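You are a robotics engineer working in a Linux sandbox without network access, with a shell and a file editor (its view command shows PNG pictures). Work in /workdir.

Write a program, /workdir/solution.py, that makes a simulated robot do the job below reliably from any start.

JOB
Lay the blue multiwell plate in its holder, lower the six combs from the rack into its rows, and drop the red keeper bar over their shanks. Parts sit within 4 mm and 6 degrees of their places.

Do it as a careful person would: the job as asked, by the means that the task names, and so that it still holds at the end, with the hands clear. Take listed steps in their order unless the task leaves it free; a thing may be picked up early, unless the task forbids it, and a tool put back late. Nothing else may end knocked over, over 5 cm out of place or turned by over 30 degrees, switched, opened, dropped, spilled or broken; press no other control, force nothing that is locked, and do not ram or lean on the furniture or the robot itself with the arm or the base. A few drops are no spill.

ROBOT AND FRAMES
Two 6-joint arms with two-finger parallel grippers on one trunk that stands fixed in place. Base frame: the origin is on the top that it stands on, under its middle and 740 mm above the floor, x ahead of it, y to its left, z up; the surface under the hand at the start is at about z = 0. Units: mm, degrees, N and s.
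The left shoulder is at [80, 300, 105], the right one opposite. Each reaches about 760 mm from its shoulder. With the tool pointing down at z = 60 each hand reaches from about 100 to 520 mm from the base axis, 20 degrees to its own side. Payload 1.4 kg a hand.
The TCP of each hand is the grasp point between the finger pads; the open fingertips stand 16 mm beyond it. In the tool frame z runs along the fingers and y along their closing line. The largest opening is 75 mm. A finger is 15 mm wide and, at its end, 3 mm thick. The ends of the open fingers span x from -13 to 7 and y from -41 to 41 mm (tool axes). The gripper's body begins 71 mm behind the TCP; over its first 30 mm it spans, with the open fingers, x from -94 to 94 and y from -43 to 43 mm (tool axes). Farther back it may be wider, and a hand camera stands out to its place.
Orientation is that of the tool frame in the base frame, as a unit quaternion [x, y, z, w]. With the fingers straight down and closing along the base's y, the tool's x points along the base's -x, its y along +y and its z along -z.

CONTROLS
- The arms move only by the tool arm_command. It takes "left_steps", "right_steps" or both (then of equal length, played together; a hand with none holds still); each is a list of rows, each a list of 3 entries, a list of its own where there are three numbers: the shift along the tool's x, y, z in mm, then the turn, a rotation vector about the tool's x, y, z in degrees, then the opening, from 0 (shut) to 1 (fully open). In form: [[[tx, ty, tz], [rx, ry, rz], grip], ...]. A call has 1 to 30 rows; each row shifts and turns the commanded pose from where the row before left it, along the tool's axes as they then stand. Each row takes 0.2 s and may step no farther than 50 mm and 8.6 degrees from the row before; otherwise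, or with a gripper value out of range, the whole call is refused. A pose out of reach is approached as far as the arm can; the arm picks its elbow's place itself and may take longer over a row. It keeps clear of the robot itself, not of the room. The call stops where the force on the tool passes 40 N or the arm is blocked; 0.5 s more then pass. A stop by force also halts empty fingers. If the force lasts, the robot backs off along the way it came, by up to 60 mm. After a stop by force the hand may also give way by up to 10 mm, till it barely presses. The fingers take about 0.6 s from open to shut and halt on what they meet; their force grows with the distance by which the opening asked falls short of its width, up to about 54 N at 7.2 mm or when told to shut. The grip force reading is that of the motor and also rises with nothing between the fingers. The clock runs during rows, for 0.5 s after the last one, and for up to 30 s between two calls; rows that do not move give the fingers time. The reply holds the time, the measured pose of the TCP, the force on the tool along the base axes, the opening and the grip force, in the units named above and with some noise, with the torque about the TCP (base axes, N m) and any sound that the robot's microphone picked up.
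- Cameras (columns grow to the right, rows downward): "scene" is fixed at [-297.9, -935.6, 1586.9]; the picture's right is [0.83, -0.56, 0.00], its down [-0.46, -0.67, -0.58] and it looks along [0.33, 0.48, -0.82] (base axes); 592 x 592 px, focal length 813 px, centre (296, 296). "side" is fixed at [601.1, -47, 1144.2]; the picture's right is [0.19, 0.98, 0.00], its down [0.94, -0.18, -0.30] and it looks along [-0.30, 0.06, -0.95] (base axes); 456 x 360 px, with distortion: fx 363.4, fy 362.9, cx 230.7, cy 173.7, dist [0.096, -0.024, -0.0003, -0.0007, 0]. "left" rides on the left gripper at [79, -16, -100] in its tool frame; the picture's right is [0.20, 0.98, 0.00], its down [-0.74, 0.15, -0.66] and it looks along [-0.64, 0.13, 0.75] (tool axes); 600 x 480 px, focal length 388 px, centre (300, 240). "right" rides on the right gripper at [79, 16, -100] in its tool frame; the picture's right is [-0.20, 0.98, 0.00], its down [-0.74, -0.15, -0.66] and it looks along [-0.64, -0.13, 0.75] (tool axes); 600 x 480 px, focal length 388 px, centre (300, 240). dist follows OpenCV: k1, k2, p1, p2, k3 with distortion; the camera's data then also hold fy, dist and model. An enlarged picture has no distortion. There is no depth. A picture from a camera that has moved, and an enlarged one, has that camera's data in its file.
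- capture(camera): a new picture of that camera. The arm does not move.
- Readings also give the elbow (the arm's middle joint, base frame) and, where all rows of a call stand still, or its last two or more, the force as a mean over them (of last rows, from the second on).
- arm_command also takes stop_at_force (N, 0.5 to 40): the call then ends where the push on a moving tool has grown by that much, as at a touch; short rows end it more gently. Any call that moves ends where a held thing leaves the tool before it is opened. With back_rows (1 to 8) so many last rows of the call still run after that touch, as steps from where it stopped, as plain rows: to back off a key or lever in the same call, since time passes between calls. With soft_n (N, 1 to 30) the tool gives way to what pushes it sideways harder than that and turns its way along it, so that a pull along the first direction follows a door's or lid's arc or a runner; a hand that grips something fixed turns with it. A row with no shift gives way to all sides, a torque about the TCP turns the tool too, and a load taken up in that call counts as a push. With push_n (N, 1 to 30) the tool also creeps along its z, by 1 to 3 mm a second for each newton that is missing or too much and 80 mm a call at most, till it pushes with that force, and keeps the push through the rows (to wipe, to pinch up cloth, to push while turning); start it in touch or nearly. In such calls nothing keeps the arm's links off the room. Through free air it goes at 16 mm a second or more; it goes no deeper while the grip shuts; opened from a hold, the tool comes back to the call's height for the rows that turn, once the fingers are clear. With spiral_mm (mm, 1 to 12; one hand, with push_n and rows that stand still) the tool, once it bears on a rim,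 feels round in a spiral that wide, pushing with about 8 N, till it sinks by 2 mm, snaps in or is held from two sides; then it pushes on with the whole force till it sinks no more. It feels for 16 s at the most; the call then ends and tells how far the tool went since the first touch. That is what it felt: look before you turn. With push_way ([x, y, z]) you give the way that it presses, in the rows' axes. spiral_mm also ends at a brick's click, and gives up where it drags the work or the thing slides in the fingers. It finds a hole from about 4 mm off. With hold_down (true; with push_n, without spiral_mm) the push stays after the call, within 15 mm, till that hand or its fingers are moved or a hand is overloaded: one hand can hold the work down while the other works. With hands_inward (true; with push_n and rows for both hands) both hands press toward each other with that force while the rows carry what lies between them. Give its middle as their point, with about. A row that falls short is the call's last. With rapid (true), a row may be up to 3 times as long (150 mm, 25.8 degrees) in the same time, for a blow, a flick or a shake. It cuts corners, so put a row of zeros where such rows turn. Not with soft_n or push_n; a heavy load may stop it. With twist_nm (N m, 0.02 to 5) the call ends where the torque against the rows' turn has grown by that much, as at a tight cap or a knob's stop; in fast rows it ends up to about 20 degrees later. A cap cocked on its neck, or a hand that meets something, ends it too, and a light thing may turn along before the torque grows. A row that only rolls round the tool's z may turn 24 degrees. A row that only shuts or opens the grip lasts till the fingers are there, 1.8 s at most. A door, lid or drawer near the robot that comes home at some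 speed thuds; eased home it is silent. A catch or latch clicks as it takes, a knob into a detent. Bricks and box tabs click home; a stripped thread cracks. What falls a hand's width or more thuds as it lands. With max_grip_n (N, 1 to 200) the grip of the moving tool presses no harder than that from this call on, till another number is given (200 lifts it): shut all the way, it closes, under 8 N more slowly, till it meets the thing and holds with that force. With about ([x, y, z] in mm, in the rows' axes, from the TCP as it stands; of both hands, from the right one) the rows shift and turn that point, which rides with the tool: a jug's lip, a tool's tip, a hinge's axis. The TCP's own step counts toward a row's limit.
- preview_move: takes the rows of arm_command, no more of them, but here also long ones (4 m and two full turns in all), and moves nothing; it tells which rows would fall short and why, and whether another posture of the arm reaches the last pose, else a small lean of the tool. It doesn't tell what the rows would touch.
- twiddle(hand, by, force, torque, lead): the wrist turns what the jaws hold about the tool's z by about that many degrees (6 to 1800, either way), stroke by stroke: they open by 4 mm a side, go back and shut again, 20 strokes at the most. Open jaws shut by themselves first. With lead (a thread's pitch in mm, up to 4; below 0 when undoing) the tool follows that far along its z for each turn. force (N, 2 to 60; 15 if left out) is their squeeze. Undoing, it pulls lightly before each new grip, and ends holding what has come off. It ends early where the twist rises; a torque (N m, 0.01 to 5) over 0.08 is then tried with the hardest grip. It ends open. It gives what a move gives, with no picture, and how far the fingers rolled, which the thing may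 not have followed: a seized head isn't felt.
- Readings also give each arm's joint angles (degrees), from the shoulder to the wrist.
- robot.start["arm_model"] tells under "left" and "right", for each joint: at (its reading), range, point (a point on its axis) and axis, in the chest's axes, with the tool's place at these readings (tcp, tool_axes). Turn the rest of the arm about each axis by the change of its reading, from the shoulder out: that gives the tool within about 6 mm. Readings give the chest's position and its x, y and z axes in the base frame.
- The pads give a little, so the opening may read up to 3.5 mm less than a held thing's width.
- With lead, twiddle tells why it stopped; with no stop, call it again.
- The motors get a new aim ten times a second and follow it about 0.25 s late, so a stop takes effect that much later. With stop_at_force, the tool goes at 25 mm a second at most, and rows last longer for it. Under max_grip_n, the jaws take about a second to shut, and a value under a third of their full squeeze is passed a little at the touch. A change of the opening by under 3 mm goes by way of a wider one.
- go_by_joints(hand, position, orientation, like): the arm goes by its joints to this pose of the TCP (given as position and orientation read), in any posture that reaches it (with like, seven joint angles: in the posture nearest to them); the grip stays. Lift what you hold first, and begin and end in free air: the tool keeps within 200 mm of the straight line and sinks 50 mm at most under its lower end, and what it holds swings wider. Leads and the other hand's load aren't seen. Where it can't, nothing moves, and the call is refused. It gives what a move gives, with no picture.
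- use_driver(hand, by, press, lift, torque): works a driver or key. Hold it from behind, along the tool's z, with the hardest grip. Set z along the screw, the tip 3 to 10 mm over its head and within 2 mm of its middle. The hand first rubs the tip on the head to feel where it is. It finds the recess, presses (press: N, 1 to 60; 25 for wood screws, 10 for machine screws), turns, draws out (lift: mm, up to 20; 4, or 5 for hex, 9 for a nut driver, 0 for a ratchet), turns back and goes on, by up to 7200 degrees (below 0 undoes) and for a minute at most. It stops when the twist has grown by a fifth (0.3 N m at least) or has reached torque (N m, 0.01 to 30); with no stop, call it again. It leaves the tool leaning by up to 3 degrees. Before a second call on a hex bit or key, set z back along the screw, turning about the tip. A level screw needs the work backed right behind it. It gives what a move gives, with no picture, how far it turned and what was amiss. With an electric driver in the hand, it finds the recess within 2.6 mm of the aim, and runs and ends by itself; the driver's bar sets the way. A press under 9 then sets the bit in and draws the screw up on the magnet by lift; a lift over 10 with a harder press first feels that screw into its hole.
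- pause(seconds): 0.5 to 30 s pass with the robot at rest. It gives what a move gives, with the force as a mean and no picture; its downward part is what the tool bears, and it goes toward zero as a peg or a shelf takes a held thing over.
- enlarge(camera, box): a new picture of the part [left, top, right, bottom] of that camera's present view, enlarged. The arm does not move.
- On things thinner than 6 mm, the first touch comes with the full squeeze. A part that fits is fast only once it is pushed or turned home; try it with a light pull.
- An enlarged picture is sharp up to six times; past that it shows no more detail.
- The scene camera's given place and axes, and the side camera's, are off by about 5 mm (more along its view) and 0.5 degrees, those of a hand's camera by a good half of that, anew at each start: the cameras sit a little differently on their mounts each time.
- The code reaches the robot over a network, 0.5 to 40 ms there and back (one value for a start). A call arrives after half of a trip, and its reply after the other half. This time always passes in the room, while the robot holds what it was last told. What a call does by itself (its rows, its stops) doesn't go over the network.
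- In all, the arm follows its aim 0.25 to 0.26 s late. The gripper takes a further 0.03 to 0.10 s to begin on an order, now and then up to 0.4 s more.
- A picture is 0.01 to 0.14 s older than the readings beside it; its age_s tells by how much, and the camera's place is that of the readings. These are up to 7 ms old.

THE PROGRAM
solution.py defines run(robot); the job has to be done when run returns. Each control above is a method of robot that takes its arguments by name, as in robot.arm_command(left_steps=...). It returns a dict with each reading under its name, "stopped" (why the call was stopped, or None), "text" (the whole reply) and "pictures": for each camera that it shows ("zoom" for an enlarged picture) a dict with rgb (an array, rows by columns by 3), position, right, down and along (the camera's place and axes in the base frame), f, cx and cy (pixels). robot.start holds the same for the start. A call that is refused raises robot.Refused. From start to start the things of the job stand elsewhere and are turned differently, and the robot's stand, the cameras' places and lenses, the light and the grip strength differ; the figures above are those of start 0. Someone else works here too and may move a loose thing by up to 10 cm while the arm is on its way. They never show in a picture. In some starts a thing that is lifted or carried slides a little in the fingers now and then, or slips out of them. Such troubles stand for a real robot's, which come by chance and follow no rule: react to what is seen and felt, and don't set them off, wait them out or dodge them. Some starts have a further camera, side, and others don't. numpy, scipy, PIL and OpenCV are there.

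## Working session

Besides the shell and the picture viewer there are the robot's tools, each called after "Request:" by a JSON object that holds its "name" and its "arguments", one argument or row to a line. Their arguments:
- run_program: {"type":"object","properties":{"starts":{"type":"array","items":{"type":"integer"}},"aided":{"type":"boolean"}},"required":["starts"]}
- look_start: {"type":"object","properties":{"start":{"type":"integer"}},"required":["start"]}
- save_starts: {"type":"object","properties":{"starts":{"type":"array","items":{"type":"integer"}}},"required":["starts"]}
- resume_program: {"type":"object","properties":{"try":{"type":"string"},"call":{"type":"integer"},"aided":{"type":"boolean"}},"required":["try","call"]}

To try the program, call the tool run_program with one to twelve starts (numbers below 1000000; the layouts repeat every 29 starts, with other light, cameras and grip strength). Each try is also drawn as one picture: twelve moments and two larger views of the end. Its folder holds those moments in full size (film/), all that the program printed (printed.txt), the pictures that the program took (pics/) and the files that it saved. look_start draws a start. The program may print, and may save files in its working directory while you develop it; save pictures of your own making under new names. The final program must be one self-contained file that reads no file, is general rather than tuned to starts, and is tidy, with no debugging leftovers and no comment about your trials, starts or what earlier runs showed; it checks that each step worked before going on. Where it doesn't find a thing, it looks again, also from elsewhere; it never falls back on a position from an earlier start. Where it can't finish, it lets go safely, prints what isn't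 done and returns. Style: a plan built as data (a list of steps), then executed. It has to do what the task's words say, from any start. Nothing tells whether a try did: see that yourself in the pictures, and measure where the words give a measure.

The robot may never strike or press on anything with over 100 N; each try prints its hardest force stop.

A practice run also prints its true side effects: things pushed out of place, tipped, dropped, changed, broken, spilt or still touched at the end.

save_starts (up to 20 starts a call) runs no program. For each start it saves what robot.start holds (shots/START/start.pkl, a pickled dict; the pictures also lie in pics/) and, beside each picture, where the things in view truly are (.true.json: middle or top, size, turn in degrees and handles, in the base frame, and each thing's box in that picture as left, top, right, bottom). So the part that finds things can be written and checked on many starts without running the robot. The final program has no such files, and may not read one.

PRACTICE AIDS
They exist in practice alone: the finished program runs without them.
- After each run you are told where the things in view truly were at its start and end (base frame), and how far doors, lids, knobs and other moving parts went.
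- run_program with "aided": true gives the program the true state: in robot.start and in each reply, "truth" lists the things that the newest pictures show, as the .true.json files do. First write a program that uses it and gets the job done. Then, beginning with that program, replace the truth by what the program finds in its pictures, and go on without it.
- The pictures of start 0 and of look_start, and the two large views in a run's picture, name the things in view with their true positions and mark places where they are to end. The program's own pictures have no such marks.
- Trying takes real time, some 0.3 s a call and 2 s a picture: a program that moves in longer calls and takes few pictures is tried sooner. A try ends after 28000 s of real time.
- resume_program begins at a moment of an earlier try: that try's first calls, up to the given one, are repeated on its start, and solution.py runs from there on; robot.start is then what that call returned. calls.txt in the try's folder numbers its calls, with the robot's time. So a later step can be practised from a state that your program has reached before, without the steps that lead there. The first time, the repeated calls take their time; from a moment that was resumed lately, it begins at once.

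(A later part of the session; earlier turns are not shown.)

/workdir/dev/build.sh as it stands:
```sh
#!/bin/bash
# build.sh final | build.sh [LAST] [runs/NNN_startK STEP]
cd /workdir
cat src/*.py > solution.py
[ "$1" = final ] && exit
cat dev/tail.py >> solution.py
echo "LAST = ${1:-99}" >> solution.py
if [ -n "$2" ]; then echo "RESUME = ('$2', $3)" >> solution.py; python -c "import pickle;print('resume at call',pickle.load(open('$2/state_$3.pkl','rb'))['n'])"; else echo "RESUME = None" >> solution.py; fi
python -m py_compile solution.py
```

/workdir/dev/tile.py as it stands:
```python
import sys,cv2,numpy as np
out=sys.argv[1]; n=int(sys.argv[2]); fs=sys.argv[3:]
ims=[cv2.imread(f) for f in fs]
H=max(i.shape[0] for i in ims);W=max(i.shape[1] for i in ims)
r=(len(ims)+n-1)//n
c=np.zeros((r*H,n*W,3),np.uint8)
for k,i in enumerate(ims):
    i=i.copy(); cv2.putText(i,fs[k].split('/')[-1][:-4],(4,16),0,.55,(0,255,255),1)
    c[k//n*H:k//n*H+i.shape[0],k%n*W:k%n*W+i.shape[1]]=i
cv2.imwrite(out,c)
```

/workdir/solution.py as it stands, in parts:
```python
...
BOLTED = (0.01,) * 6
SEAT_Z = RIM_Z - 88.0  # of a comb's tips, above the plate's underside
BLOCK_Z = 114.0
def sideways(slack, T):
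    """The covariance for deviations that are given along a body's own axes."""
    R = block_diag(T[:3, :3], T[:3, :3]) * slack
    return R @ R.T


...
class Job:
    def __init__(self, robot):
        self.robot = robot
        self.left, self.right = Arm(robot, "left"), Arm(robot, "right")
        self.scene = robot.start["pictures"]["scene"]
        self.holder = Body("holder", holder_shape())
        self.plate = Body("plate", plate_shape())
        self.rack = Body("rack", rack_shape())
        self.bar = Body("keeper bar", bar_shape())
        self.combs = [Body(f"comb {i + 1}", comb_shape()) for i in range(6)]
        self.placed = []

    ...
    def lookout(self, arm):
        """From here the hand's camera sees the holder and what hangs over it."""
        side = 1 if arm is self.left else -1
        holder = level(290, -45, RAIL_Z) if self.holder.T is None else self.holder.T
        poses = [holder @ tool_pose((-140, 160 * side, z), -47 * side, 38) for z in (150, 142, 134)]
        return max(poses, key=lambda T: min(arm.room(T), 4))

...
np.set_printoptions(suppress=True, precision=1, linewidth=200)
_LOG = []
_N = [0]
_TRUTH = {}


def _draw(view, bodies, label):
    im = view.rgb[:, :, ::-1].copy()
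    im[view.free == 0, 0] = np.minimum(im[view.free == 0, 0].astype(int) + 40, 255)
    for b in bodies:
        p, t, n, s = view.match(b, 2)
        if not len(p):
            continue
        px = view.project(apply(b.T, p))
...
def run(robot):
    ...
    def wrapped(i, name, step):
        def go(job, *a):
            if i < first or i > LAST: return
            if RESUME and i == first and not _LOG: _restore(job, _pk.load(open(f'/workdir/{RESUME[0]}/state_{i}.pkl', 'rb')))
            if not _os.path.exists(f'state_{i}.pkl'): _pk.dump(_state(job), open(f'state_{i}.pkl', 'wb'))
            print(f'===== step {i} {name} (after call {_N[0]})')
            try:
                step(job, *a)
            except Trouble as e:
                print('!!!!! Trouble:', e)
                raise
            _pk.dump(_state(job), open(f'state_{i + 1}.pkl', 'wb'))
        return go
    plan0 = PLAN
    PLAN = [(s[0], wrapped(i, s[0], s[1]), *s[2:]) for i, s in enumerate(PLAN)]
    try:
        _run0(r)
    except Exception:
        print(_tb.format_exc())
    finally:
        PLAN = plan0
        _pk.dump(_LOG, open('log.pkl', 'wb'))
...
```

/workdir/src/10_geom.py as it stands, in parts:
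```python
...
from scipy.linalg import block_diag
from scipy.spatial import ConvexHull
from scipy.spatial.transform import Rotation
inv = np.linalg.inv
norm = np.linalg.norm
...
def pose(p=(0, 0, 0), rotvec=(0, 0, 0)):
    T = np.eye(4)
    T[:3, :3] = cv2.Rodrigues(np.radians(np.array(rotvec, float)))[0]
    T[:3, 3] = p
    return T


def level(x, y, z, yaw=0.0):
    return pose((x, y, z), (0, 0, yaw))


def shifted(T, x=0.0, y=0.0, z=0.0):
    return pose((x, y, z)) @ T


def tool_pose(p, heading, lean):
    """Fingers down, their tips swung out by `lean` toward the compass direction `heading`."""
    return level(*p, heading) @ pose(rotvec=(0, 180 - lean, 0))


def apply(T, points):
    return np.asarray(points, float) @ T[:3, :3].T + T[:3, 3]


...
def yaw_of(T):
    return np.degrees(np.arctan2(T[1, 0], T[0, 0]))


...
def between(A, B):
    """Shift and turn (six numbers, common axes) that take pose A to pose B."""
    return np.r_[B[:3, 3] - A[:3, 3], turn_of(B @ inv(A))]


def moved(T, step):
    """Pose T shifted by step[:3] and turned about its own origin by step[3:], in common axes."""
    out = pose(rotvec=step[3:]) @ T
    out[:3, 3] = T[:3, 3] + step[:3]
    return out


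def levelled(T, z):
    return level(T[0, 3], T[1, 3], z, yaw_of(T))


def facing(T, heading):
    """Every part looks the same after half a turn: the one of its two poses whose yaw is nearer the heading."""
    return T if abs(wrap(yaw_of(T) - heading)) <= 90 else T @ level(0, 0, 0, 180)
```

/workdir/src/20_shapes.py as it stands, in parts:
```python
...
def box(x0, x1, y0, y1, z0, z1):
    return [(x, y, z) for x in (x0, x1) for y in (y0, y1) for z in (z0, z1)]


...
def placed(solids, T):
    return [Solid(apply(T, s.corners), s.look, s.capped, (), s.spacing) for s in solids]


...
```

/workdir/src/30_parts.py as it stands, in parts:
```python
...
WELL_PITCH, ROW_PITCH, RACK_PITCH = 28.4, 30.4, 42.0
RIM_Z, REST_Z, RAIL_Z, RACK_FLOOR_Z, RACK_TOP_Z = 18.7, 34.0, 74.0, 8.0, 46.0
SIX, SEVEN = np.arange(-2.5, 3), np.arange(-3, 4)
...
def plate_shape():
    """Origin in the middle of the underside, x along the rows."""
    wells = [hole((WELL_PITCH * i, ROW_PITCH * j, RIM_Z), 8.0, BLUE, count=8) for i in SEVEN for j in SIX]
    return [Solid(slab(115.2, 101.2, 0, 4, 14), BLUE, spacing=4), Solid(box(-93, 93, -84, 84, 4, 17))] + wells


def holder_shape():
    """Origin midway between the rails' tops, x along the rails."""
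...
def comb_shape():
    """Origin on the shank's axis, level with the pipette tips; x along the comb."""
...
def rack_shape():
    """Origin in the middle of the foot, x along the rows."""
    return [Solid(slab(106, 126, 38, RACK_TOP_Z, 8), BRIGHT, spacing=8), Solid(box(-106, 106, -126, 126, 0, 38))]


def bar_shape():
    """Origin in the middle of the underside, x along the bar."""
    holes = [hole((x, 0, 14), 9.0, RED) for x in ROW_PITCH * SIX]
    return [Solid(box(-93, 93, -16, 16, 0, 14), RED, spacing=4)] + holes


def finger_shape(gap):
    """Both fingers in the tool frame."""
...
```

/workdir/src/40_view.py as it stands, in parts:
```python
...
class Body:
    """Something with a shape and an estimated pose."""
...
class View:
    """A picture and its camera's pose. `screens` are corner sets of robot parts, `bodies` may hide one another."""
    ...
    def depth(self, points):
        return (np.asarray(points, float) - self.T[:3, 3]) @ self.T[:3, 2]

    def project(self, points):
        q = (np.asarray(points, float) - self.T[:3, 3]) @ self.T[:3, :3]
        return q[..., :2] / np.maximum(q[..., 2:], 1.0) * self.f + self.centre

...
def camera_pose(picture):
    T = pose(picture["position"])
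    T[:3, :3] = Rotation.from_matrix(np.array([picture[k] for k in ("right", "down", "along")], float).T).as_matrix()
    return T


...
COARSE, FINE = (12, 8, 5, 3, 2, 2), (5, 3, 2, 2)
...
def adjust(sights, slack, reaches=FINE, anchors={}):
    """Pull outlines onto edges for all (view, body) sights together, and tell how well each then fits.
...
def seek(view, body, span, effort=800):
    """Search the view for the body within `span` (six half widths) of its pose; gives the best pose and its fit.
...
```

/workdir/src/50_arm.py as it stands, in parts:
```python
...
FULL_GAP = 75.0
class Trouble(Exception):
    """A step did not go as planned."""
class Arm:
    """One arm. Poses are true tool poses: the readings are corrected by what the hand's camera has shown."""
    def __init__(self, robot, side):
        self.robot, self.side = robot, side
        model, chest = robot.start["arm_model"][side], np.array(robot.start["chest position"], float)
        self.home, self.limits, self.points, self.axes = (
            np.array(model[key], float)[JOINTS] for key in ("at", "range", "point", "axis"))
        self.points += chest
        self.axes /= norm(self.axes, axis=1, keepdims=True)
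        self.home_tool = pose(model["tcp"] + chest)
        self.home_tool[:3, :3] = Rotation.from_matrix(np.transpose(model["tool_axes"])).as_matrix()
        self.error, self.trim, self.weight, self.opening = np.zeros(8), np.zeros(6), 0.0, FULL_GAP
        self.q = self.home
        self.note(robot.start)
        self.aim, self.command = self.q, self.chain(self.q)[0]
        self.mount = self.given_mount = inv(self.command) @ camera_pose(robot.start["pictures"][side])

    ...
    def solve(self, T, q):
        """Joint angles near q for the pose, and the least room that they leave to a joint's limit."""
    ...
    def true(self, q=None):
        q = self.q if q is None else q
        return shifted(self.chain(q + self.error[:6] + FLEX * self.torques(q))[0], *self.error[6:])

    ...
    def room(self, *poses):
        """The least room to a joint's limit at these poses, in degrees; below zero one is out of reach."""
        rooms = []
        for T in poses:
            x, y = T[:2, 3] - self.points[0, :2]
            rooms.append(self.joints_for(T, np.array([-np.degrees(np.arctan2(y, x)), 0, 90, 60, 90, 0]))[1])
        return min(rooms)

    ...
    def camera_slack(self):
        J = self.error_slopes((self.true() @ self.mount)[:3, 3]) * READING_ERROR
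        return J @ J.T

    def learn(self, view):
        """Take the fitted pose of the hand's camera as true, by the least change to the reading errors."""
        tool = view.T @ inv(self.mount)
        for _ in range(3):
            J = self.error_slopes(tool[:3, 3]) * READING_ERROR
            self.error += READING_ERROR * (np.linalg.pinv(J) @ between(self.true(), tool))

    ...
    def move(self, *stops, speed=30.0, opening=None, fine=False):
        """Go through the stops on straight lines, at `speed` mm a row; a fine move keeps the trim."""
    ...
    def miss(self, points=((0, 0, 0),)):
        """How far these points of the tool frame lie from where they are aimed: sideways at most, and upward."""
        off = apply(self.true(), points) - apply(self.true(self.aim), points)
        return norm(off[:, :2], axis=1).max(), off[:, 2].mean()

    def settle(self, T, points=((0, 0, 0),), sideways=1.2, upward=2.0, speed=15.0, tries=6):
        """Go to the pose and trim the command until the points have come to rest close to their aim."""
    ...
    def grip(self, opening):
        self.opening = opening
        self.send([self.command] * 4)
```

```bash
cd /workdir; cat > src/60_job.py <<'E'
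# ---------------------------------------------------------------- the job

# How far a body may be from where it is thought to be: x, y, z and the turns about them, in its own axes.
ON_TABLE = (100, 100, 0.7, 0.2, 0.2, 30)
IN_RACK = (100, 100, 0.7, 3, 0.3, 30)
IN_HOLDER = (1, 1, 0.3, 0.1, 0.1, 0.5)
IN_HAND = (10, 10, 10, 5, 5, 5)

SEAT_Z = RIM_Z - 88.0  # of a comb's tips, above the plate's underside
SHOULDER_Z, SHANK_TOP_Z = 114.0, 146.0  # above a comb's tips
CARRY_Z = 110.0  # of the underside of what is carried over the holder


class Part(Body):
    """A body that gets handled: its weight, its width in the fingers, and the points that have to land well."""

    def __init__(self, name, shape, weight, width, play, probes):
        super().__init__(name, shape)
        self.weight, self.width, self.play, self.probes = weight, width, play, np.array(probes, float)
        self.held = None

    def off(self, goal):
        """How far its probes are from where they would be at the goal: sideways, and up or down."""
        off = apply(self.T, self.probes) - apply(goal, self.probes)
        return norm(off[:, :2], axis=1).max(), np.abs(off[:, 2]).max()


def own_axes(slack, T):
    """The covariance for deviations that are given along a body's own axes."""
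    R = block_diag(T[:3, :3], T[:3, :3]) * slack
    return R @ R.T


def found(fit):
    return fit.share > 0.42 and fit.hits > 40


def length_of(comb_pose):
    return apply(comb_pose, np.outer(np.linspace(-99, 99, 13), (1, 0, 0)))[:, :2]


class Job:
    def __init__(self, robot):
        self.robot = robot
        self.left, self.right = Arm(robot, "left"), Arm(robot, "right")
        self.scene = robot.start["pictures"]["scene"]
        self.holder, self.rack = Body("holder", holder_shape()), Body("rack", rack_shape())
        self.plate = Part("plate", plate_shape(), 2.5, 19.5, 5, box(-115, 115, -101, 101, 0, 0)[::2])
        self.bar = Part("keeper bar", bar_shape(), 1.2, 32, 20, [(-76, 0, 0), (76, 0, 0)])
        self.combs = [Part(f"comb {i + 1}", comb_shape(), 3.8, 16, 7, [(-85, 0, 0), (85, 0, 0)]) for i in range(6)]
        self.placed = []

    # ------------------------------------------------------------ looking

    def bodies(self):
        return [b for b in [self.holder, self.plate, self.rack, self.bar] + self.combs if b.T is not None]

    def screens(self):
        return self.left.screens() + self.right.screens()

    def hand_view(self, arm):
        picture = self.robot.capture(camera=arm.side)["pictures"][arm.side]
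        arm.q = arm.solve(camera_pose(picture) @ inv(arm.given_mount), arm.q)[0]
        return View(picture, arm.true() @ arm.mount, self.screens(), self.bodies())

    def scene_view(self, centre, radius):
        whole = View(self.scene)
        half = min(radius * whole.f / whole.depth(centre), whole.size.min() / 2)
        middle = np.clip(whole.project(centre), half, whole.size - half)
        frame = np.r_[middle - half, middle + half].round().astype(int).tolist()
        return View(self.robot.enlarge(camera="scene", box=frame)["pictures"]["zoom"], None, self.screens())

    def calibrate(self, arm, view):
        """Find where the hand's camera sits, from the fingers in its picture."""
        own = View(view.picture, arm.given_mount)
        fingers = Body("fingers", finger_shape(arm.gap), np.eye(4))
        fit, = adjust([(own, fingers)], {own: (4, 4, 4, 0.4, 0.4, 0.4)}, (16,) + COARSE)
        if fit.share > 0.4:
            arm.mount = own.T
        view.T = arm.true() @ arm.mount

    def register(self, arm, view, body, slack, span):
        """Find the body in the hand's view, and fit both its pose and the arm's reading errors."""
        T, fit = seek(view, body, span)
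        if not found(fit):
            return False
        anchors = {view: view.T}
        view.T = body.T @ inv(facing(T, yaw_of(body.T))) @ view.T
        adjust([(view, body)], {view: arm.camera_slack(), body: own_axes(slack, body.T)}, FINE, anchors)
        arm.learn(view)
        return True

    def find(self, arm, body, guess, span):
        """The level pose of a body that stands within span of the guess: by the scene camera, else by the hand's."""
        centre, foot = guess[:3, 3], arm.points[0]
        bearing = np.degrees(np.arctan2(*(centre - foot)[1::-1]))
        radius = max(norm((centre - foot)[:2]) - 220, 120)
        for turn in (None, 0, -25, 25):
            if turn is not None:
                arm.move(level(*foot[:2], 0, bearing + turn) @ tool_pose((radius, 0, 210), 0, 32), opening=FULL_GAP)
            for camera in ("scene",) if turn is None else ("hand", "scene"):
                view = self.hand_view(arm) if camera == "hand" else self.scene_view(centre, span[0] + 140)
                T, fit = seek(view, Body(body.name, body.shape, guess), span, 3000 if camera == "hand" else 1000)
                if found(fit):
                    eye = view.T[:3, 3]
                    place = eye + (T[:3, 3] - eye) * (centre[2] - eye[2]) / (T[2, 3] - eye[2])
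                    return facing(level(*place, yaw_of(T)), yaw_of(guess))
        raise Trouble(f"the {body.name} is nowhere to be seen")

    def find_rack(self, guess):
        slots = {comb: pose((0, RACK_PITCH * j, RACK_FLOOR_Z)) for comb, j in zip(self.combs, SIX)
                 if comb not in self.placed}
        shape = self.rack.shape + [s for comb, T in slots.items() for s in placed(comb.shape[:4], T)]
        self.rack.T = None
        for comb in slots:
            comb.T = None
        self.rack.T = self.find(self.left, Body("rack", shape), guess, (130, 130, 0, 0, 0, 40))
        for comb, T in slots.items():
            comb.T = self.rack.T @ T

    def lookout(self, arm):
        """From here the hand's camera sees the holder and what hangs over it."""
        side = 1 if arm is self.left else -1
        holder = level(290, -45, RAIL_Z) if self.holder.T is None else self.holder.T
        poses = [holder @ tool_pose((-140, 160 * side, z), -47 * side, 38) for z in (150, 142, 134)]
        return max(poses, key=lambda T: min(arm.room(T), 4))

    def watch(self, arm):
        """A view from the lookout, tied to the holder."""
        view = self.hand_view(arm)
        marks = [self.holder] + self.placed
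        fits = adjust([(view, m) for m in marks], {view: arm.camera_slack()}, COARSE[1:])
        if fits[0].share < 0.4:
            view.T = arm.true() @ arm.mount
            if not self.register(arm, view, self.holder, (0.01,) * 6, (25, 25, 25, 6, 6, 6)):
                raise Trouble("the holder isn't to be seen from the lookout")
        arm.learn(view)
        return view

    def measure(self, arm, watcher, part):
        """Fit the held part, and the hand that holds it, to the holder: in the pictures of both hands."""
        part.T = arm.true() @ part.held
        seen = self.watch(watcher)
        T, fit = seek(seen, part, (12, 12, 12, 4, 4, 4), 150)
        if not found(fit):
            raise Trouble(f"the {part.name} isn't to be seen over the holder")
        own = self.hand_view(arm)
        anchors = {own: own.T, part: part.T}
        part.T = facing(T, yaw_of(part.T))
        own.T = part.T @ inv(part.held) @ arm.mount
        marks = [self.holder] + self.placed
        adjust([(own, b) for b in marks + [part]], {own: (3, 3, 3, 1.5, 1.5, 1.5)}, COARSE)
        slack = {seen: IN_HAND, own: IN_HAND, part: IN_HAND, **{m: IN_HOLDER for m in self.placed}}
        adjust([(view, b) for view in (seen, own) for b in marks + [part]], slack)
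        arm.learn(own)
        part.held = inv(arm.true()) @ part.T

    # ------------------------------------------------------------ handling

    def take(self, arm, part, grasp, slack, opening, heights):
        """Come down on the part, looking at each height, and grip it."""
        arm.move(shifted(part.T @ grasp, z=heights[0]), opening=opening)
        for height, span in zip(heights[1:] + (0,), ((25, 25, 12, 4, 4, 6), (5, 5, 5, 2, 2, 2))):
            if not self.register(arm, self.hand_view(arm), part, slack, span):
                raise Trouble(f"the {part.name} isn't where it was")
            arm.settle(shifted(part.T @ grasp, z=max(height, heights[-1])), [(0, 0, 14)], 1.2, 3)
        arm.settle(part.T @ grasp, [(0, 0, 14)], 1.5, 1.5, speed=8, tries=3)
        arm.grip(0)
        if abs(arm.gap - part.width + 1) > 3:
            raise Trouble(f"the fingers missed the {part.name}")
        part.held = inv(arm.true()) @ part.T

    def carry(self, arm, part, *stops, speed=25.0):
        arm.weight = part.weight
        arm.move(*[T @ inv(part.held) for T in stops], speed=speed)
        part.T = arm.true() @ part.held

    def check_hold(self, arm, part):
        view = self.hand_view(arm)
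        fit, = adjust([(view, part)], {part: IN_HAND}, (20, 12) + COARSE)
        if not found(fit):
            raise Trouble(f"the {part.name} isn't in the hand")
        part.held = inv(arm.true()) @ part.T

    def hold_at(self, arm, part, T, sideways, upward, **options):
        arm.settle(T @ inv(part.held), apply(part.held, part.probes), sideways, upward, **options)
        part.T = arm.true() @ part.held

    def line_up(self, arm, watcher, part, goal, height):
        """Bring the held part right over its goal, as the cameras see it."""
        self.measure(arm, watcher, part)
        for _ in range(4):
            self.hold_at(arm, part, shifted(goal(), z=height), 1.2, 2.5)
            self.measure(arm, watcher, part)
            aside, above = part.off(shifted(goal(), z=height))
            if aside < 1.8 and above < 5:
                return

    def set_down(self, arm, part, goal, heights):
        """Lower the part by stages, minding that it doesn't stand on anything, and let go at the bottom."""
        for height in heights:
            self.hold_at(arm, part, shifted(goal, z=height), 9, 9, speed=8, tries=1)
            if arm.miss(apply(part.held, part.probes))[1] > 7:
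                raise Trouble(f"the {part.name} stands on something")
        arm.weight = 0.0
        self.hold_at(arm, part, shifted(goal, z=-2), 9, 9, speed=4, tries=1)
        arm.grip(part.width + part.play)
        part.T, part.held = goal, None
        arm.move(shifted(arm.true(arm.aim), z=40), speed=10, fine=True)

    def confirm(self, watcher, part, goal):
        view = self.watch(watcher)
        fit = adjust([(view, b) for b in [part, self.holder] + self.placed], {view: IN_HAND, part: IN_HAND}, COARSE)[0]
        aside, above = part.off(goal)
        if not found(fit) or aside > 5 or above > 3.5:
            raise Trouble(f"the {part.name} doesn't sit in its place")
        self.placed.append(part)

    def route(self, start, end, grasp, obstacles):
        """Stops for a comb from start to end, with its turn made where there is most room. None if there is no way."""
        ways = []
        for x in np.arange(-130, 71, 20):
            for y in np.arange(0, 301, 20):
                spot = apply(self.holder.T, (x, y, 0))[:2]
                stops = [start, level(*spot, CARRY_Z, yaw_of(start)), level(*spot, CARRY_Z, yaw_of(end)), end]
                legs = [(a, between(a, b)) for a, b in zip(stops, stops[1:])]
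                swept = np.vstack([length_of(moved(a, step * t)) for a, step in legs for t in np.linspace(0.15, 1, 8)])
                clearance = obstacles.query(swept)[0].min()
                ways.append((min(clearance, 55) - 0.03 * sum(norm(step[:3]) for _, step in legs), clearance, stops))
        for _, clearance, stops in sorted(ways, key=lambda way: -way[0])[:30]:
            if clearance > 36 and self.left.room(*[T @ grasp for T in stops]) > 2:
                return stops

    # ------------------------------------------------------------ steps

    def raise_hands(self):
        for arm in (self.left, self.right):
            x, y, z = arm.true()[:3, 3]
            stops = []
            for height in np.arange(225, z, -25)[::-1]:
                leaning = (tool_pose((x, y, height), 0, lean) for lean in range(0, 48, 3))
                stops.append(max(leaning, key=lambda T: min(arm.room(T), 2)))
            arm.move(*stops, speed=15)
            arm.move(self.lookout(arm))

    def survey(self):
        self.holder.T = self.find(self.left, self.holder, level(290, -45, RAIL_Z), (80, 80, 0, 0, 0, 10))
        for arm, slack in ((self.left, 5), (self.right, 3)):
            arm.move(self.lookout(arm))
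            view = self.hand_view(arm)
            self.calibrate(arm, view)
            self.register(arm, view, self.holder, (slack, slack, 0.3, 0.05, 0.05, 0.5), (25, 25, 25, 6, 6, 6))
        self.find_rack(level(345, 270, 0))

    def lay_plate(self):
        arm, watcher, plate = self.right, self.left, self.plate
        goal = self.holder.T @ level(0, 0, 0, -90)
        plate.T = self.find(arm, plate, level(330, -330, REST_Z, -90), (140, 140, 0, 0, 0, 55))
        over = [levelled(T, CARRY_Z) for T in (plate.T, goal)]
        grasps = [tool_pose((0, ROW_PITCH / 2 - 3.5, 23.6), 90, lean) for lean in (12, 16, 20, 24)]
        grasp = max(grasps, key=lambda G: min(arm.room(*[T @ G for T in over + [plate.T, goal]]), 4))
        watcher.move(self.lookout(watcher))
        arm.move(shifted(plate.T @ grasp, z=100) @ pose(rotvec=(0, -12, 0)))
        self.take(arm, plate, grasp, ON_TABLE, plate.width + plate.play, (70, 20))
        self.carry(arm, plate, levelled(plate.T, CARRY_Z), speed=15)
        self.check_hold(arm, plate)
        self.carry(arm, plate, levelled(goal, CARRY_Z))
        self.line_up(arm, watcher, plate, lambda: goal, 18)
        self.set_down(arm, plate, goal, (0,))
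        self.confirm(watcher, plate, goal)
        arm.move(self.lookout(arm), opening=FULL_GAP)

    def lower_comb(self, index):
        arm, watcher, comb = self.left, self.right, self.combs[index]

        def goal():
            return self.plate.T @ pose((0, -ROW_PITCH * SIX[index], SEAT_Z))

        end = levelled(goal() @ pose((0, -25, 0)), CARRY_Z)
        others = [length_of(c.T) for c in self.combs if c is not comb]
        obstacles = cKDTree(np.vstack(others + [c[:, :2] for c in watcher.screens()[:4]]))
        options = sorted(((turn, lean) for turn in (0, 10, 20, 30) for lean in (30, 35, 40, 45)),
                         key=lambda o: abs(o[0] - 20) + 2 * abs(o[1] - 35) + 2 * max(0, -o[0] - yaw_of(comb.T)))
        for turn, lean in options:
            grasp = level(0, 0, 133, turn) @ tool_pose((-2.5, 0, 0), 0, lean)
            start = levelled(comb.T, CARRY_Z)
            if arm.room(*[T @ grasp for T in (comb.T, start, end, levelled(goal(), CARRY_Z), goal())]) > 3:
                stops = self.route(start, end, grasp, obstacles)
                if stops:
                    break
        else:
            raise Trouble(f"there is no way for {comb.name}")
        arm.move(shifted(comb.T @ grasp, z=85), opening=40)
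        self.take(arm, comb, grasp, IN_RACK, 40, (55, 22))
        self.carry(arm, comb, comb.T @ pose((0, 0, 45)), levelled(comb.T, CARRY_Z), speed=12)
        self.check_hold(arm, comb)
        self.carry(arm, comb, *stops[1:])
        self.line_up(arm, watcher, comb, goal, 97)
        self.set_down(arm, comb, goal(), (68, 35, 0))
        self.confirm(watcher, comb, goal())
        arm.move(shifted(arm.true(), z=45))

    def drop_bar(self):
        arm, watcher, bar = self.right, self.left, self.bar

        def goal():
            shanks = np.array([apply(comb.T, (0, 0, SHANK_TOP_Z - 8)) for comb in self.combs])
            x, y, _ = -SIX @ shanks
            return level(*shanks.mean(0)[:2], self.plate.T[2, 3] + SEAT_Z + SHOULDER_Z, np.degrees(np.arctan2(y, x)))

        watcher.move(self.lookout(watcher), opening=FULL_GAP)
        bar.T = self.find(arm, bar, level(350, -470, 0, -20), (170, 170, 0, 0, 0, 90))
        high = goal()[2, 3] + 52
        options = [(T, tool_pose((-5, 0, 18), 0, lean)) for lean in (28, 32, 36) for T in (bar.T, bar.T @ level(0, 0, 0, 180))]
        bar.T, grasp = max(options, key=lambda o: min(8, arm.room(*[T @ o[1] for T in (
            o[0], shifted(o[0], z=110), levelled(goal(), high))])))
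        arm.move(shifted(bar.T @ grasp, z=140))
        self.take(arm, bar, grasp, ON_TABLE, bar.width + bar.play, (80, 25))
        self.carry(arm, bar, shifted(bar.T, z=70), speed=15)
        self.check_hold(arm, bar)
        self.carry(arm, bar, levelled(goal() @ pose((0, -230, 0)), high), levelled(goal(), high))
        self.line_up(arm, watcher, bar, goal, 40)
        self.set_down(arm, bar, goal(), (15, 0))
        self.confirm(watcher, bar, goal())
        arm.move(shifted(arm.true(), z=25), self.lookout(arm))


E
cat > src/90_run.py <<'E'
PLAN = [("raise the hands", Job.raise_hands),
        ("find the holder and the rack", Job.survey),
        ("lay the plate in its holder", Job.lay_plate),
        *[(f"lower comb {i + 1} into its row", Job.lower_comb, i) for i in range(6)],
        ("drop the keeper bar over the shanks", Job.drop_bar)]


def run(robot):
    job = Job(robot)
    for name, step, *arguments in PLAN:
        step(job, *arguments)
E
sed -i 's/from scipy.spatial import ConvexHull/from scipy.spatial import ConvexHull, cKDTree/' src/10_geom.py
python - <<'E'
s=open('/workdir/dev/tail.py').read()
s=s.replace("_LOG = []\n","""_LOG = []
_print0 = print
_OUT = []


def print(*a, **k):
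    if not _OUT: _OUT.append(open('debug.txt', 'w'))
    _print0(*a, file=_OUT[0], flush=True)
    if a and str(a[0]).startswith(('!!!!!', 'Traceback', 'Not done', 'Done')): _print0(*[str(x)[-700:] for x in a])


""",1)
s=s.replace("print('!!!!! Trouble:', e)","print(f'!!!!! Trouble in step {i} at call {_N[0]}:', e)")
s=s.replace("""    except Exception:
        print(_tb""","""    except Trouble:
        pass
    except Exception:
        print(_tb""")
open('/workdir/dev/tail.py','w').write(s)
E
dev/build.sh 3
```

```text
(no output)
```

Request:
{"name": "run_program", "arguments": {
  "starts": [1],
  "aided": true
}}

```text
start 1: the program ran to its end; ended at 88 s after 69 calls; force stops 0; side effects: none; picture: runs/008_start1/film.png
truly, at the start (base frame, mm): blue multiwell plate middle [405.0, -284.0, 44.0], turned -77.0 degrees; slim pipette comb middle [365.0, 203.0, 81.0], turned -9.0 degrees; slim pipette comb middle [371.0, 244.0, 81.0], turned -9.0 degrees; slim pipette comb middle [377.0, 283.0, 81.0], turned -9.0 degrees; slim pipette comb middle [384.0, 327.0, 81.0], turned -9.0 degrees; slim pipette comb middle [390.0, 369.0, 81.0], turned -9.0 degrees; slim pipette comb middle [396.0, 411.0, 81.0], turned -9.0 degrees; keeper bar middle [449.0, -497.0, 7.0], turned -165.0 degrees; rest block middle [405.0, -284.0, 17.0], turned -77.0 degrees; six-row rack middle [380.0, 305.0, 23.0], turned -9.0 degrees; tube case middle [638.0, -447.0, 43.0], turned -89.0 degrees; leaflet middle [630.0, -83.0, 142.0], turned -89.0 degrees; plate case middle [638.0, 403.0, 43.0], turned -91.0 degrees
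truly, at the end (base frame, mm): blue multiwell plate middle [309.0, -23.0, 86.0], turned -90.0 degrees; slim pipette comb middle [385.0, -24.0, 79.0], turned -90.0 degrees; slim pipette comb middle [371.0, 244.0, 81.0], turned -9.0 degrees; slim pipette comb middle [377.0, 284.0, 81.0], turned -9.0 degrees; slim pipette comb middle [384.0, 328.0, 81.0], turned -9.0 degrees; slim pipette comb middle [390.0, 369.0, 81.0], turned -9.0 degrees; slim pipette comb middle [396.0, 411.0, 81.0], turned -9.0 degrees; keeper bar middle [449.0, -497.0, 7.0], turned -165.0 degrees; leaflet middle [630.0, -83.0, 142.0], turned -89.0 degrees; rest block middle [405.0, -284.0, 17.0], turned -77.0 degrees; six-row rack middle [380.0, 305.0, 23.0], turned -9.0 degrees
!!!!! Trouble in step 3 at call 69: the comb 1 doesn't sit in its place
```

```bash
cd /workdir; cat $(ls -d runs/* | tail -1)/debug.txt | tail -n +18 | cut -c1-190
```

```text
      holder [319.0 -25.2 74.0 | -0.0 0.0 -0.4] 
      right error [-0.3  0.1  0.7 -1.1  3.  -1.   1.1  0.7]
   seek rack in 010_zoom: 888/0.69 [396.1 300.9 -5.6 | -0.2 -0.6 -9.3] off [51.1 30.9 -5.6 -0.3 -0.6 -9.3] 1.2s
===== step 2 lay the plate in its holder (after call 10)
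   seek plate in 011_zoom: 427/0.78 [413.9 -292.0 34.3 | 0.3 -0.3 -77.8] off [83.9 38.   0.3 -0.3 -0.4 12.2] 0.7s
 12 t=18.2 l at [179.6 134.6 225.9] miss [-0.5 -1.2  1.9  0.1 -0.5 -0.2] gap 75.0 F [-0.7, -0.8, 0.3]  
 13 t=20.7 r at [ 424.6 -289.5  158.3] miss [-0.8 -0.   0.7  0.  -0.3  0.5] gap 75.0 F [-1.7, 0.6, -1.1]  
 14 t=21.9 r at [ 425.8 -291.   129.5] miss [ 0.4 -1.5  1.9  0.1 -0.5  0.2] gap 24.8 F [-1.4, -0.4, -1.3]  
   seek plate in 015_right: 236/0.78 [410.6 -294.5 29.2 | 0.7 -0.6 -77.2] off [-3.4 -2.6 -4.8 -0.4 -0.8  0.6] 0.5s
   fit 015_right: plate 237/0.78 | cam [-10.2  -1.4  -0.4   0.   -0.1   0.5]
      plate [404.1 -292.6 33.9 | 0.0 -0.0 -77.3] truth off [-0.9 -8.6 -0.6] yaw -0.3 tilt 0
      right error [-0.3 -0.3  0.3  0.5  2.6 -0.8  1.2  0.7]
 16 t=24.1 r at [ 416.9 -290.5   77.2] miss [ 1.4 -0.5 -0.3  0.2  0.4 -0.1] gap 24.8 F [4.0, -0.8, 0.8]  
 17 t=25.0 r at [ 416.  -290.6   77.2] miss [ 0.5 -0.6 -0.4 -0.2  0.  -0. ] gap 24.8 F [0.7, -0.4, 0.5]  
   seek plate in 018_right: 200/0.77 [404.6 -292.7 33.9 | -0.1 -0.0 -77.4] off [ 0.5 -0.1 -0.  -0.   0.1 -0.1] 0.3s
   fit 018_right: plate 198/0.76 | cam [ 0.9  0.2  0.  -0.   0.  -0.1]
      plate [405.0 -292.6 33.9 | 0.0 -0.0 -77.4] truth off [-0.  -8.6 -0.6] yaw -0.4 tilt 0
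      right error [-0.3 -0.3  0.3  0.4  2.6 -0.8  1.2  0.7]
 19 t=26.4 r at [ 416.3 -290.5   77.2] miss [-0.1 -0.4 -0.3 -0.2 -0.   0.1] gap 24.8 F [2.2, -0.4, -0.4]  
 20 t=27.7 r at [ 416.5 -290.1   61.2] miss [ 0.1 -0.1  3.7 -0.2 -0.8  0.2] gap 24.8 F [0.0, -1.0, 0.5]  
 21 t=28.6 r at [ 416.  -290.7   57. ] miss [-0.4 -0.6 -0.5 -0.2 -0.2  0.1] gap 24.8 F [0.6, 0.5, 0.8]  
 22 t=30.2 r at [ 416.  -291.1   56.8] miss [-0.4 -1.  -0.7 -0.2 -0.  -0. ] gap 20.5 F [-2.3, -0.4, 0.1]  
 23 t=32.1 r at [ 416.6 -290.9  132.5] miss [ 0.6  0.3 -0.4  0.1 -0.5  0.1] gap 20.5 F [-1.1, -1.0, -1.9]  
   fit 024_right: plate 126/0.54 | cam 
      plate [406.1 -293.6 109.1 | 0.4 -0.1 -77.6] truth off [-1.  -9.6 -2.4] yaw -0.6 tilt 1
 25 t=35.4 r at [332.3 -23.5 137. ] miss [ 1.8  1.9  3.7  0.6 -0.6  0.1] gap 20.5 F [-1.4, -1.5, -2.3]  
   fit 026_left: holder 181/0.83 | cam [-1.7 -0.9 -0.1 -0.1 -0.   0.1]
      left error [ 0.8  0.1  0.1 -3.   0.4 -2.  -1.8 -4.4]
   seek plate in 026_left: 209/0.55 [330.6 -20.0 109.0 | 1.0 0.6 -90.5] off [ 9.4  3.1 -4.5  0.  -0.4 -0.2] 0.4s
   fit 027_right: holder 0/0.00, plate 130/0.55 | cam [-0.4 -0.3 -0.3  0.2 -0.2 -0. ]
   fit 026_left: holder 184/0.83, plate 209/0.55 | cam [-0.5 -0.1 -0.2 -0.  -0.1  0. ]
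   fit 027_right: holder 0/0.00, plate 130/0.55 | cam [-0.3 -0.2 -0.1  0.  -0.1  0.1]
      right error [-0.5  0.3  0.4 -1.   3.  -0.9  3.5  1.7]
 28 t=37.4 r at [332.7 -25.8 117.4] miss [ 2.4 -0.3  2.   0.1 -0.3 -0.2] gap 20.5 F [2.7, 2.3, 0.6]  
 29 t=38.3 r at [330.6 -24.8 115.4] miss [ 0.3  0.7  0.   0.1 -0.2 -0.1] gap 20.5 F [1.2, 1.2, -0.7]  
   fit 030_left: holder 158/0.81 | cam [-0.4 -0.  -0.3  0.  -0.1  0. ]
      left error [ 0.8  0.   0.2 -3.1  0.4 -2.1 -2.2 -4.4]
   seek plate in 030_left: 228/0.60 [319.9 -24.8 91.9 | 0.2 0.2 -90.5] off [ 0.5 -0.2 -0.1  0.   0.1  0. ] 0.4s
   fit 031_right: holder 0/0.00, plate 146/0.62 | cam [-0.2 -0.   0.1 -0.   0.   0.1]
   fit 030_left: holder 158/0.81, plate 228/0.60 | cam [-0.1 -0.  -0.1 -0.  -0.   0. ]
   fit 031_right: holder 0/0.00, plate 149/0.63 | cam [-0.1 -0.   0.  -0.  -0.   0. ]
      right error [-0.5  0.3  0.4 -1.   2.9 -1.   3.6  1.8]
 32 t=40.5 r at [329.2 -25.1 100.6] miss [-0.9  0.3  3.   0.3 -0.3 -0.1] gap 20.5 F [2.9, 0.2, -0.3]  
 33 t=41.7 r at [330.1 -25.  102.2] miss [ 0.1  0.4  6.6  0.5 -0.5 -0.1] gap 20.5 F [0.1, -0.1, 2.5]  
 34 t=43.4 r at [330.  -25.6 100.8] miss [-0.  -0.2  5.2  0.1 -0.6 -0. ] gap 24.5 F [-0.3, -0.1, 0.5]  
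 35 t=45.2 r at [329.8 -25.7 132.9] miss [-0.2 -0.3 -2.7 -0.2 -0.2 -0.1] gap 24.5 F [-2.8, -3.8, -2.4]  
   fit 036_left: holder 167/0.83 | cam [-0.2  0.  -0.1 -0.  -0.   0. ]
      left error [ 0.8 -0.   0.2 -3.2  0.5 -2.  -2.4 -4.3]
   fit 036_left: plate 189/0.51, holder 170/0.82 | cam [-0.1 -0.  -0.  -0.  -0.   0. ]
      plate [319.5 -26.5 71.4 | -0.1 0.0 -90.5] truth off [12.5 -4.5 -5.1] yaw -0.5 tilt 0
 37 t=47.8 r at [ 179.1 -183.2  224.8] miss [ 1.2  1.   0.8  0.4 -0.3 -0.2] gap 75.0 F [0.6, 1.0, 0.1]  
===== step 3 lower comb 1 into its row (after call 37)
 38 t=50.5 l at [374.3 190.5 225.5] miss [ 0.1 -1.3 -0.5  0.  -0.  -0.6] gap 40.0 F [-1.8, 0.2, -1.1]  
 39 t=51.4 l at [374.1 189.9 195.2] miss [-0.1 -1.8 -0.7  0.1  0.5 -0.4] gap 40.0 F [0.3, -0.8, 2.1]  
   seek comb 1 in 040_left: 145/0.80 [374.8 197.2 6.7 | -1.4 -0.0 -9.0] off [-1.9  5.  -1.3 -1.4  0.2  0.3] 0.8s
   fit 040_left: comb 1 145/0.80 | cam [-1.4 11.1  0.9 -0.9  0.1  0.2]
      comb 1 [374.7 200.0 8.0 | -1.0 -0.0 -9.1] truth off [ 9.9 -1.7 -0. ] yaw -0.1 tilt 2
      left error [ 0.8 -0.1  0.  -2.9  0.8 -2.3 -2.4 -4.3]
 41 t=53.5 l at [374.1 201.4 163.9] miss [ 1.5 -0.4  0.9  0.2  0.  -0.2] gap 40.0 F [1.5, -1.0, 0.9]  
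 42 t=54.5 l at [372.1 202.1 161.6] miss [-0.5  0.2 -1.4  0.3  0.2 -0. ] gap 40.0 F [1.7, -0.6, 1.2]  
   seek comb 1 in 043_left: 180/0.81 [374.2 199.4 7.6 | -1.1 0.1 -9.0] off [-0.6 -0.6 -0.4 -0.1  0.2  0.1] 0.4s
   fit 043_left: comb 1 177/0.80 | cam [ 0.3 -0.4  0.1 -0.1  0.   0.1]
      comb 1 [374.9 199.4 8.0 | -1.1 -0.0 -9.0] truth off [10.2 -2.1 -0. ] yaw 0.0 tilt 2
      left error [ 0.8 -0.1 -0.  -2.9  0.9 -2.4 -2.4 -4.3]
 44 t=56.0 l at [372.5 202.  161.1] miss [-0.4  0.5 -1.8  0.   0.2 -0.1] gap 40.0 F [0.4, -1.4, 0.2]  
 45 t=57.3 l at [372.1 202.3 141.2] miss [-0.8  0.8  0.2  0.   0.1 -0.1] gap 40.0 F [0.4, -0.9, 1.0]  
 46 t=58.9 l at [372.  201.3 141.2] miss [-0.9 -0.2  0.2 -0.2  0.1 -0.2] gap 15.2 F [0.1, -0.8, 0.2]  
 47 t=61.6 l at [368.3 201.  244.3] miss [-3.4  2.3  1.   0.2  0.1  0.1] gap 15.2 F [-0.6, 0.7, -4.2]  
   fit 048_left: comb 1 192/0.76 | cam 
      comb 1 [372.1 202.6 110.9 | 0.4 -0.0 -8.9] truth off [10.  -2.9 -4.1] yaw -0.9 tilt 1
 49 t=67.2 l at [366.2 -20.1 248.3] miss [-3.5  3.3  4.1 -0.3  0.4 -0.3] gap 15.2 F [-1.0, 1.7, -5.1]  
   fit 050_right: holder 178/0.76, plate 131/0.33 | cam [-2.5 -1.1 -1.6 -0.2  0.1  0.2]
      right error [-0.4  0.1  0.9 -1.   2.9 -1.   1.9  1.6]
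   seek comb 1 in 050_right: 279/0.87 [370.7 -23.5 115.9 | -0.3 -1.3 -90.8] off [ 4.5  0.9  1.5 -1.  -0.  -0.1] 0.5s
   fit 051_left: holder 7/0.70, plate 12/0.75, comb 1 196/0.77 | cam [-0.7  0.5  0.1 -0.  -0.4  0. ]
   fit 050_right: holder 184/0.78, plate 144/0.36, comb 1 279/0.87 | cam [ 0.1 -0.2 -0.   0.  -0.   0. ]
   fit 051_left: holder 6/0.60, plate 10/0.67, comb 1 191/0.75 | cam [ 0.1 -0.1  0.2  0.1  0.   0.1]
      plate [319.6 -26.2 71.5 | -0.1 0.0 -90.4] truth off [12.6 -4.2 -5. ] yaw -0.4 tilt 0
      left error [ 0.1 -0.1  0.1 -3.8  0.1 -2.8 -1.8 -0.9]
 52 t=69.5 l at [388.3 -22.1 237.2] miss [-6.3  0.5  3.5 -0.2  0.3 -0.3] gap 15.2 F [-5.1, 3.7, -8.7]  
 53 t=70.5 l at [393.3 -21.1 234.1] miss [-1.3  1.5  0.4 -0.1  0.3 -0.1] gap 15.2 F [-2.1, 0.7, -4.7]  
 54 t=71.4 l at [395.7 -21.6 235.7] miss [ 1.1  1.   2.  -0.  -0.1  0.1] gap 15.2 F [2.7, -2.9, 1.3]  
 55 t=72.4 l at [395.2 -23.1 235. ] miss [ 0.5 -0.4  1.3 -0.  -0.1  0. ] gap 15.2 F [0.8, 0.0, -1.4]  
   fit 056_right: holder 184/0.78, plate 142/0.35 | cam [ 0.1 -0.1 -0.2  0.  -0.   0. ]
      right error [-0.4  0.   0.9 -1.   2.9 -1.1  1.9  1.5]
   seek comb 1 in 056_right: 271/0.86 [395.2 -27.8 101.7 | 0.7 -0.0 -90.4] off [-1.4 -0.6  1.   0.  -0.6 -0.1] 0.4s
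   fit 057_left: holder 12/0.80, plate 15/0.54, comb 1 191/0.75 | cam [-0.1  0.2  0.5  0.   0.1  0. ]
   fit 056_right: holder 182/0.78, plate 149/0.37, comb 1 270/0.86 | cam [-0.1 -0.1  0.   0.  -0.   0. ]
   fit 057_left: holder 11/0.73, plate 15/0.56, comb 1 182/0.72 | cam [ 0.1 -0.3  0.2  0.1  0.1  0. ]
      comb 1 [395.0 -27.9 101.8 | 0.6 -0.0 -90.5] truth off [11.2 -2.9 -2.2] yaw -0.5 tilt 0
      plate [319.5 -25.7 71.6 | -0.1 -0.0 -90.3] truth off [12.5 -3.7 -4.9] yaw -0.3 tilt 0
      left error [ 0.4 -0.2  0.1 -3.9  0.5 -2.8 -3.2 -1.2]
 58 t=74.3 l at [394.5 -23.3 234.7] miss [-0.  -1.3  0.8  0.1 -0.6 -0.2] gap 15.2 F [-0.7, 0.6, -2.7]  
 59 t=75.2 l at [395.9 -21.8 234.9] miss [ 1.4  0.2  0.9 -0.2 -0.1  0. ] gap 15.2 F [-0.5, 0.5, -2.1]  
 60 t=76.4 l at [395.2 -21.8 232.8] miss [ 0.7  0.2 -1.1  0.3  0.3  0.1] gap 15.2 F [-5.4, 3.7, -7.8]  
   fit 061_right: holder 184/0.80, plate 151/0.38 | cam [-0.1 -0.2  0.1  0.  -0.  -0. ]
      right error [-0.4  0.   0.9 -1.   2.9 -1.1  1.9  1.3]
   seek comb 1 in 061_right: 275/0.88 [393.3 -26.0 98.9 | -0.6 0.2 -90.5] off [-2.3 -0.8  0.6 -0.1  0.3 -0.2] 0.5s
   fit 062_left: holder 10/0.56, plate 14/0.50, comb 1 194/0.77 | cam [-1.   0.6  1.1  0.1 -0.2  0.1]
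   fit 061_right: holder 182/0.78, plate 161/0.40, comb 1 270/0.86 | cam [-0.1 -0.1  0.1  0.  -0.  -0. ]
   fit 062_left: holder 10/0.56, plate 17/0.63, comb 1 190/0.75 | cam [-0.6  0.4  0.2  0.  -0.3  0.2]
      comb 1 [394.1 -25.6 99.1 | -0.4 0.2 -90.3] truth off [11.6 -2.8 -2.9] yaw -0.3 tilt 1
      plate [319.5 -25.4 71.7 | -0.1 -0.0 -90.4] truth off [12.5 -3.4 -4.8] yaw -0.4 tilt 0
      left error [ 0.5 -0.4 -0.  -3.7  0.7 -2.8 -3.9 -1.1]
 63 t=79.2 l at [392.4 -21.5 202.8] miss [-1.2 -0.8 -3.5  0.6  0.7 -0.1] gap 15.2 F [1.1, -0.6, 0.5]  
 64 t=81.0 l at [393.4 -21.1 169.4] miss [-0.2 -0.4 -3.9  0.6  0.8 -0. ] gap 15.2 F [1.1, -0.8, -1.1]  
 65 t=82.7 l at [393.3 -22.  138.6] miss [-0.4 -1.3  0.4  0.3  0.5 -0. ] gap 15.2 F [1.7, -1.0, 0.2]  
 66 t=84.1 l at [394.2 -22.6 142.7] miss [ 0.7 -1.9  6.7 -0.7 -0.4 -0.1] gap 15.2 F [-0.8, 0.4, 4.4]  
 67 t=85.8 l at [394.  -22.4 142.1] miss [ 0.5 -1.7  6.  -0.6 -0.3 -0.1] gap 23.2 F [0.7, -0.4, 1.4]  
 68 t=87.6 l at [395.5 -22.7 171.4] miss [ 2.  -2.  -4.6 -0.1  0.1  0. ] gap 23.2 F [-1.1, 0.5, -0.3]  
   fit 069_right: holder 173/0.79, plate 125/0.34 | cam [-2.5  0.4 -1.   0.1 -0.3 -0.2]
      right error [-0.4 -0.3  1.2 -1.2  3.2 -0.9 -0.4  1.9]
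   fit 069_right: comb 1 253/0.81, holder 174/0.79, plate 124/0.33 | cam [-0.3  0.1 -0.2  0.  -0.  -0. ]
      comb 1 [400.5 -24.8 2.2 | 1.2 0.4 -89.4] truth off [13.9 -1.3 -3.8] yaw 0.6 tilt 0
!!!!! Trouble in step 3 at call 69: the comb 1 doesn't sit in its place
```

```bash
cd /workdir/runs/008_start1; ls pics | grep png | tr '\n' ' '; python ../../dev/tile.py ../../v/a.png 3 o_{026_left,036_left,050_right,061_right,062_left,069_right}.jpg
```

```text
000_left.png 000_right.png 000_scene.png 000_side.png 007_zoom.png 009_left.png 011_right.png 012_zoom.png 013_zoom.png 019_right.png 022_right.png 029_right.png 032_left.png 033_right.png 036_left.png 037_right.png 043_left.png 048_left.png 052_left.png 058_left.png 061_right.png 062_left.png 068_right.png 069_left.png 073_right.png 074_left.png 083_right.png 
```

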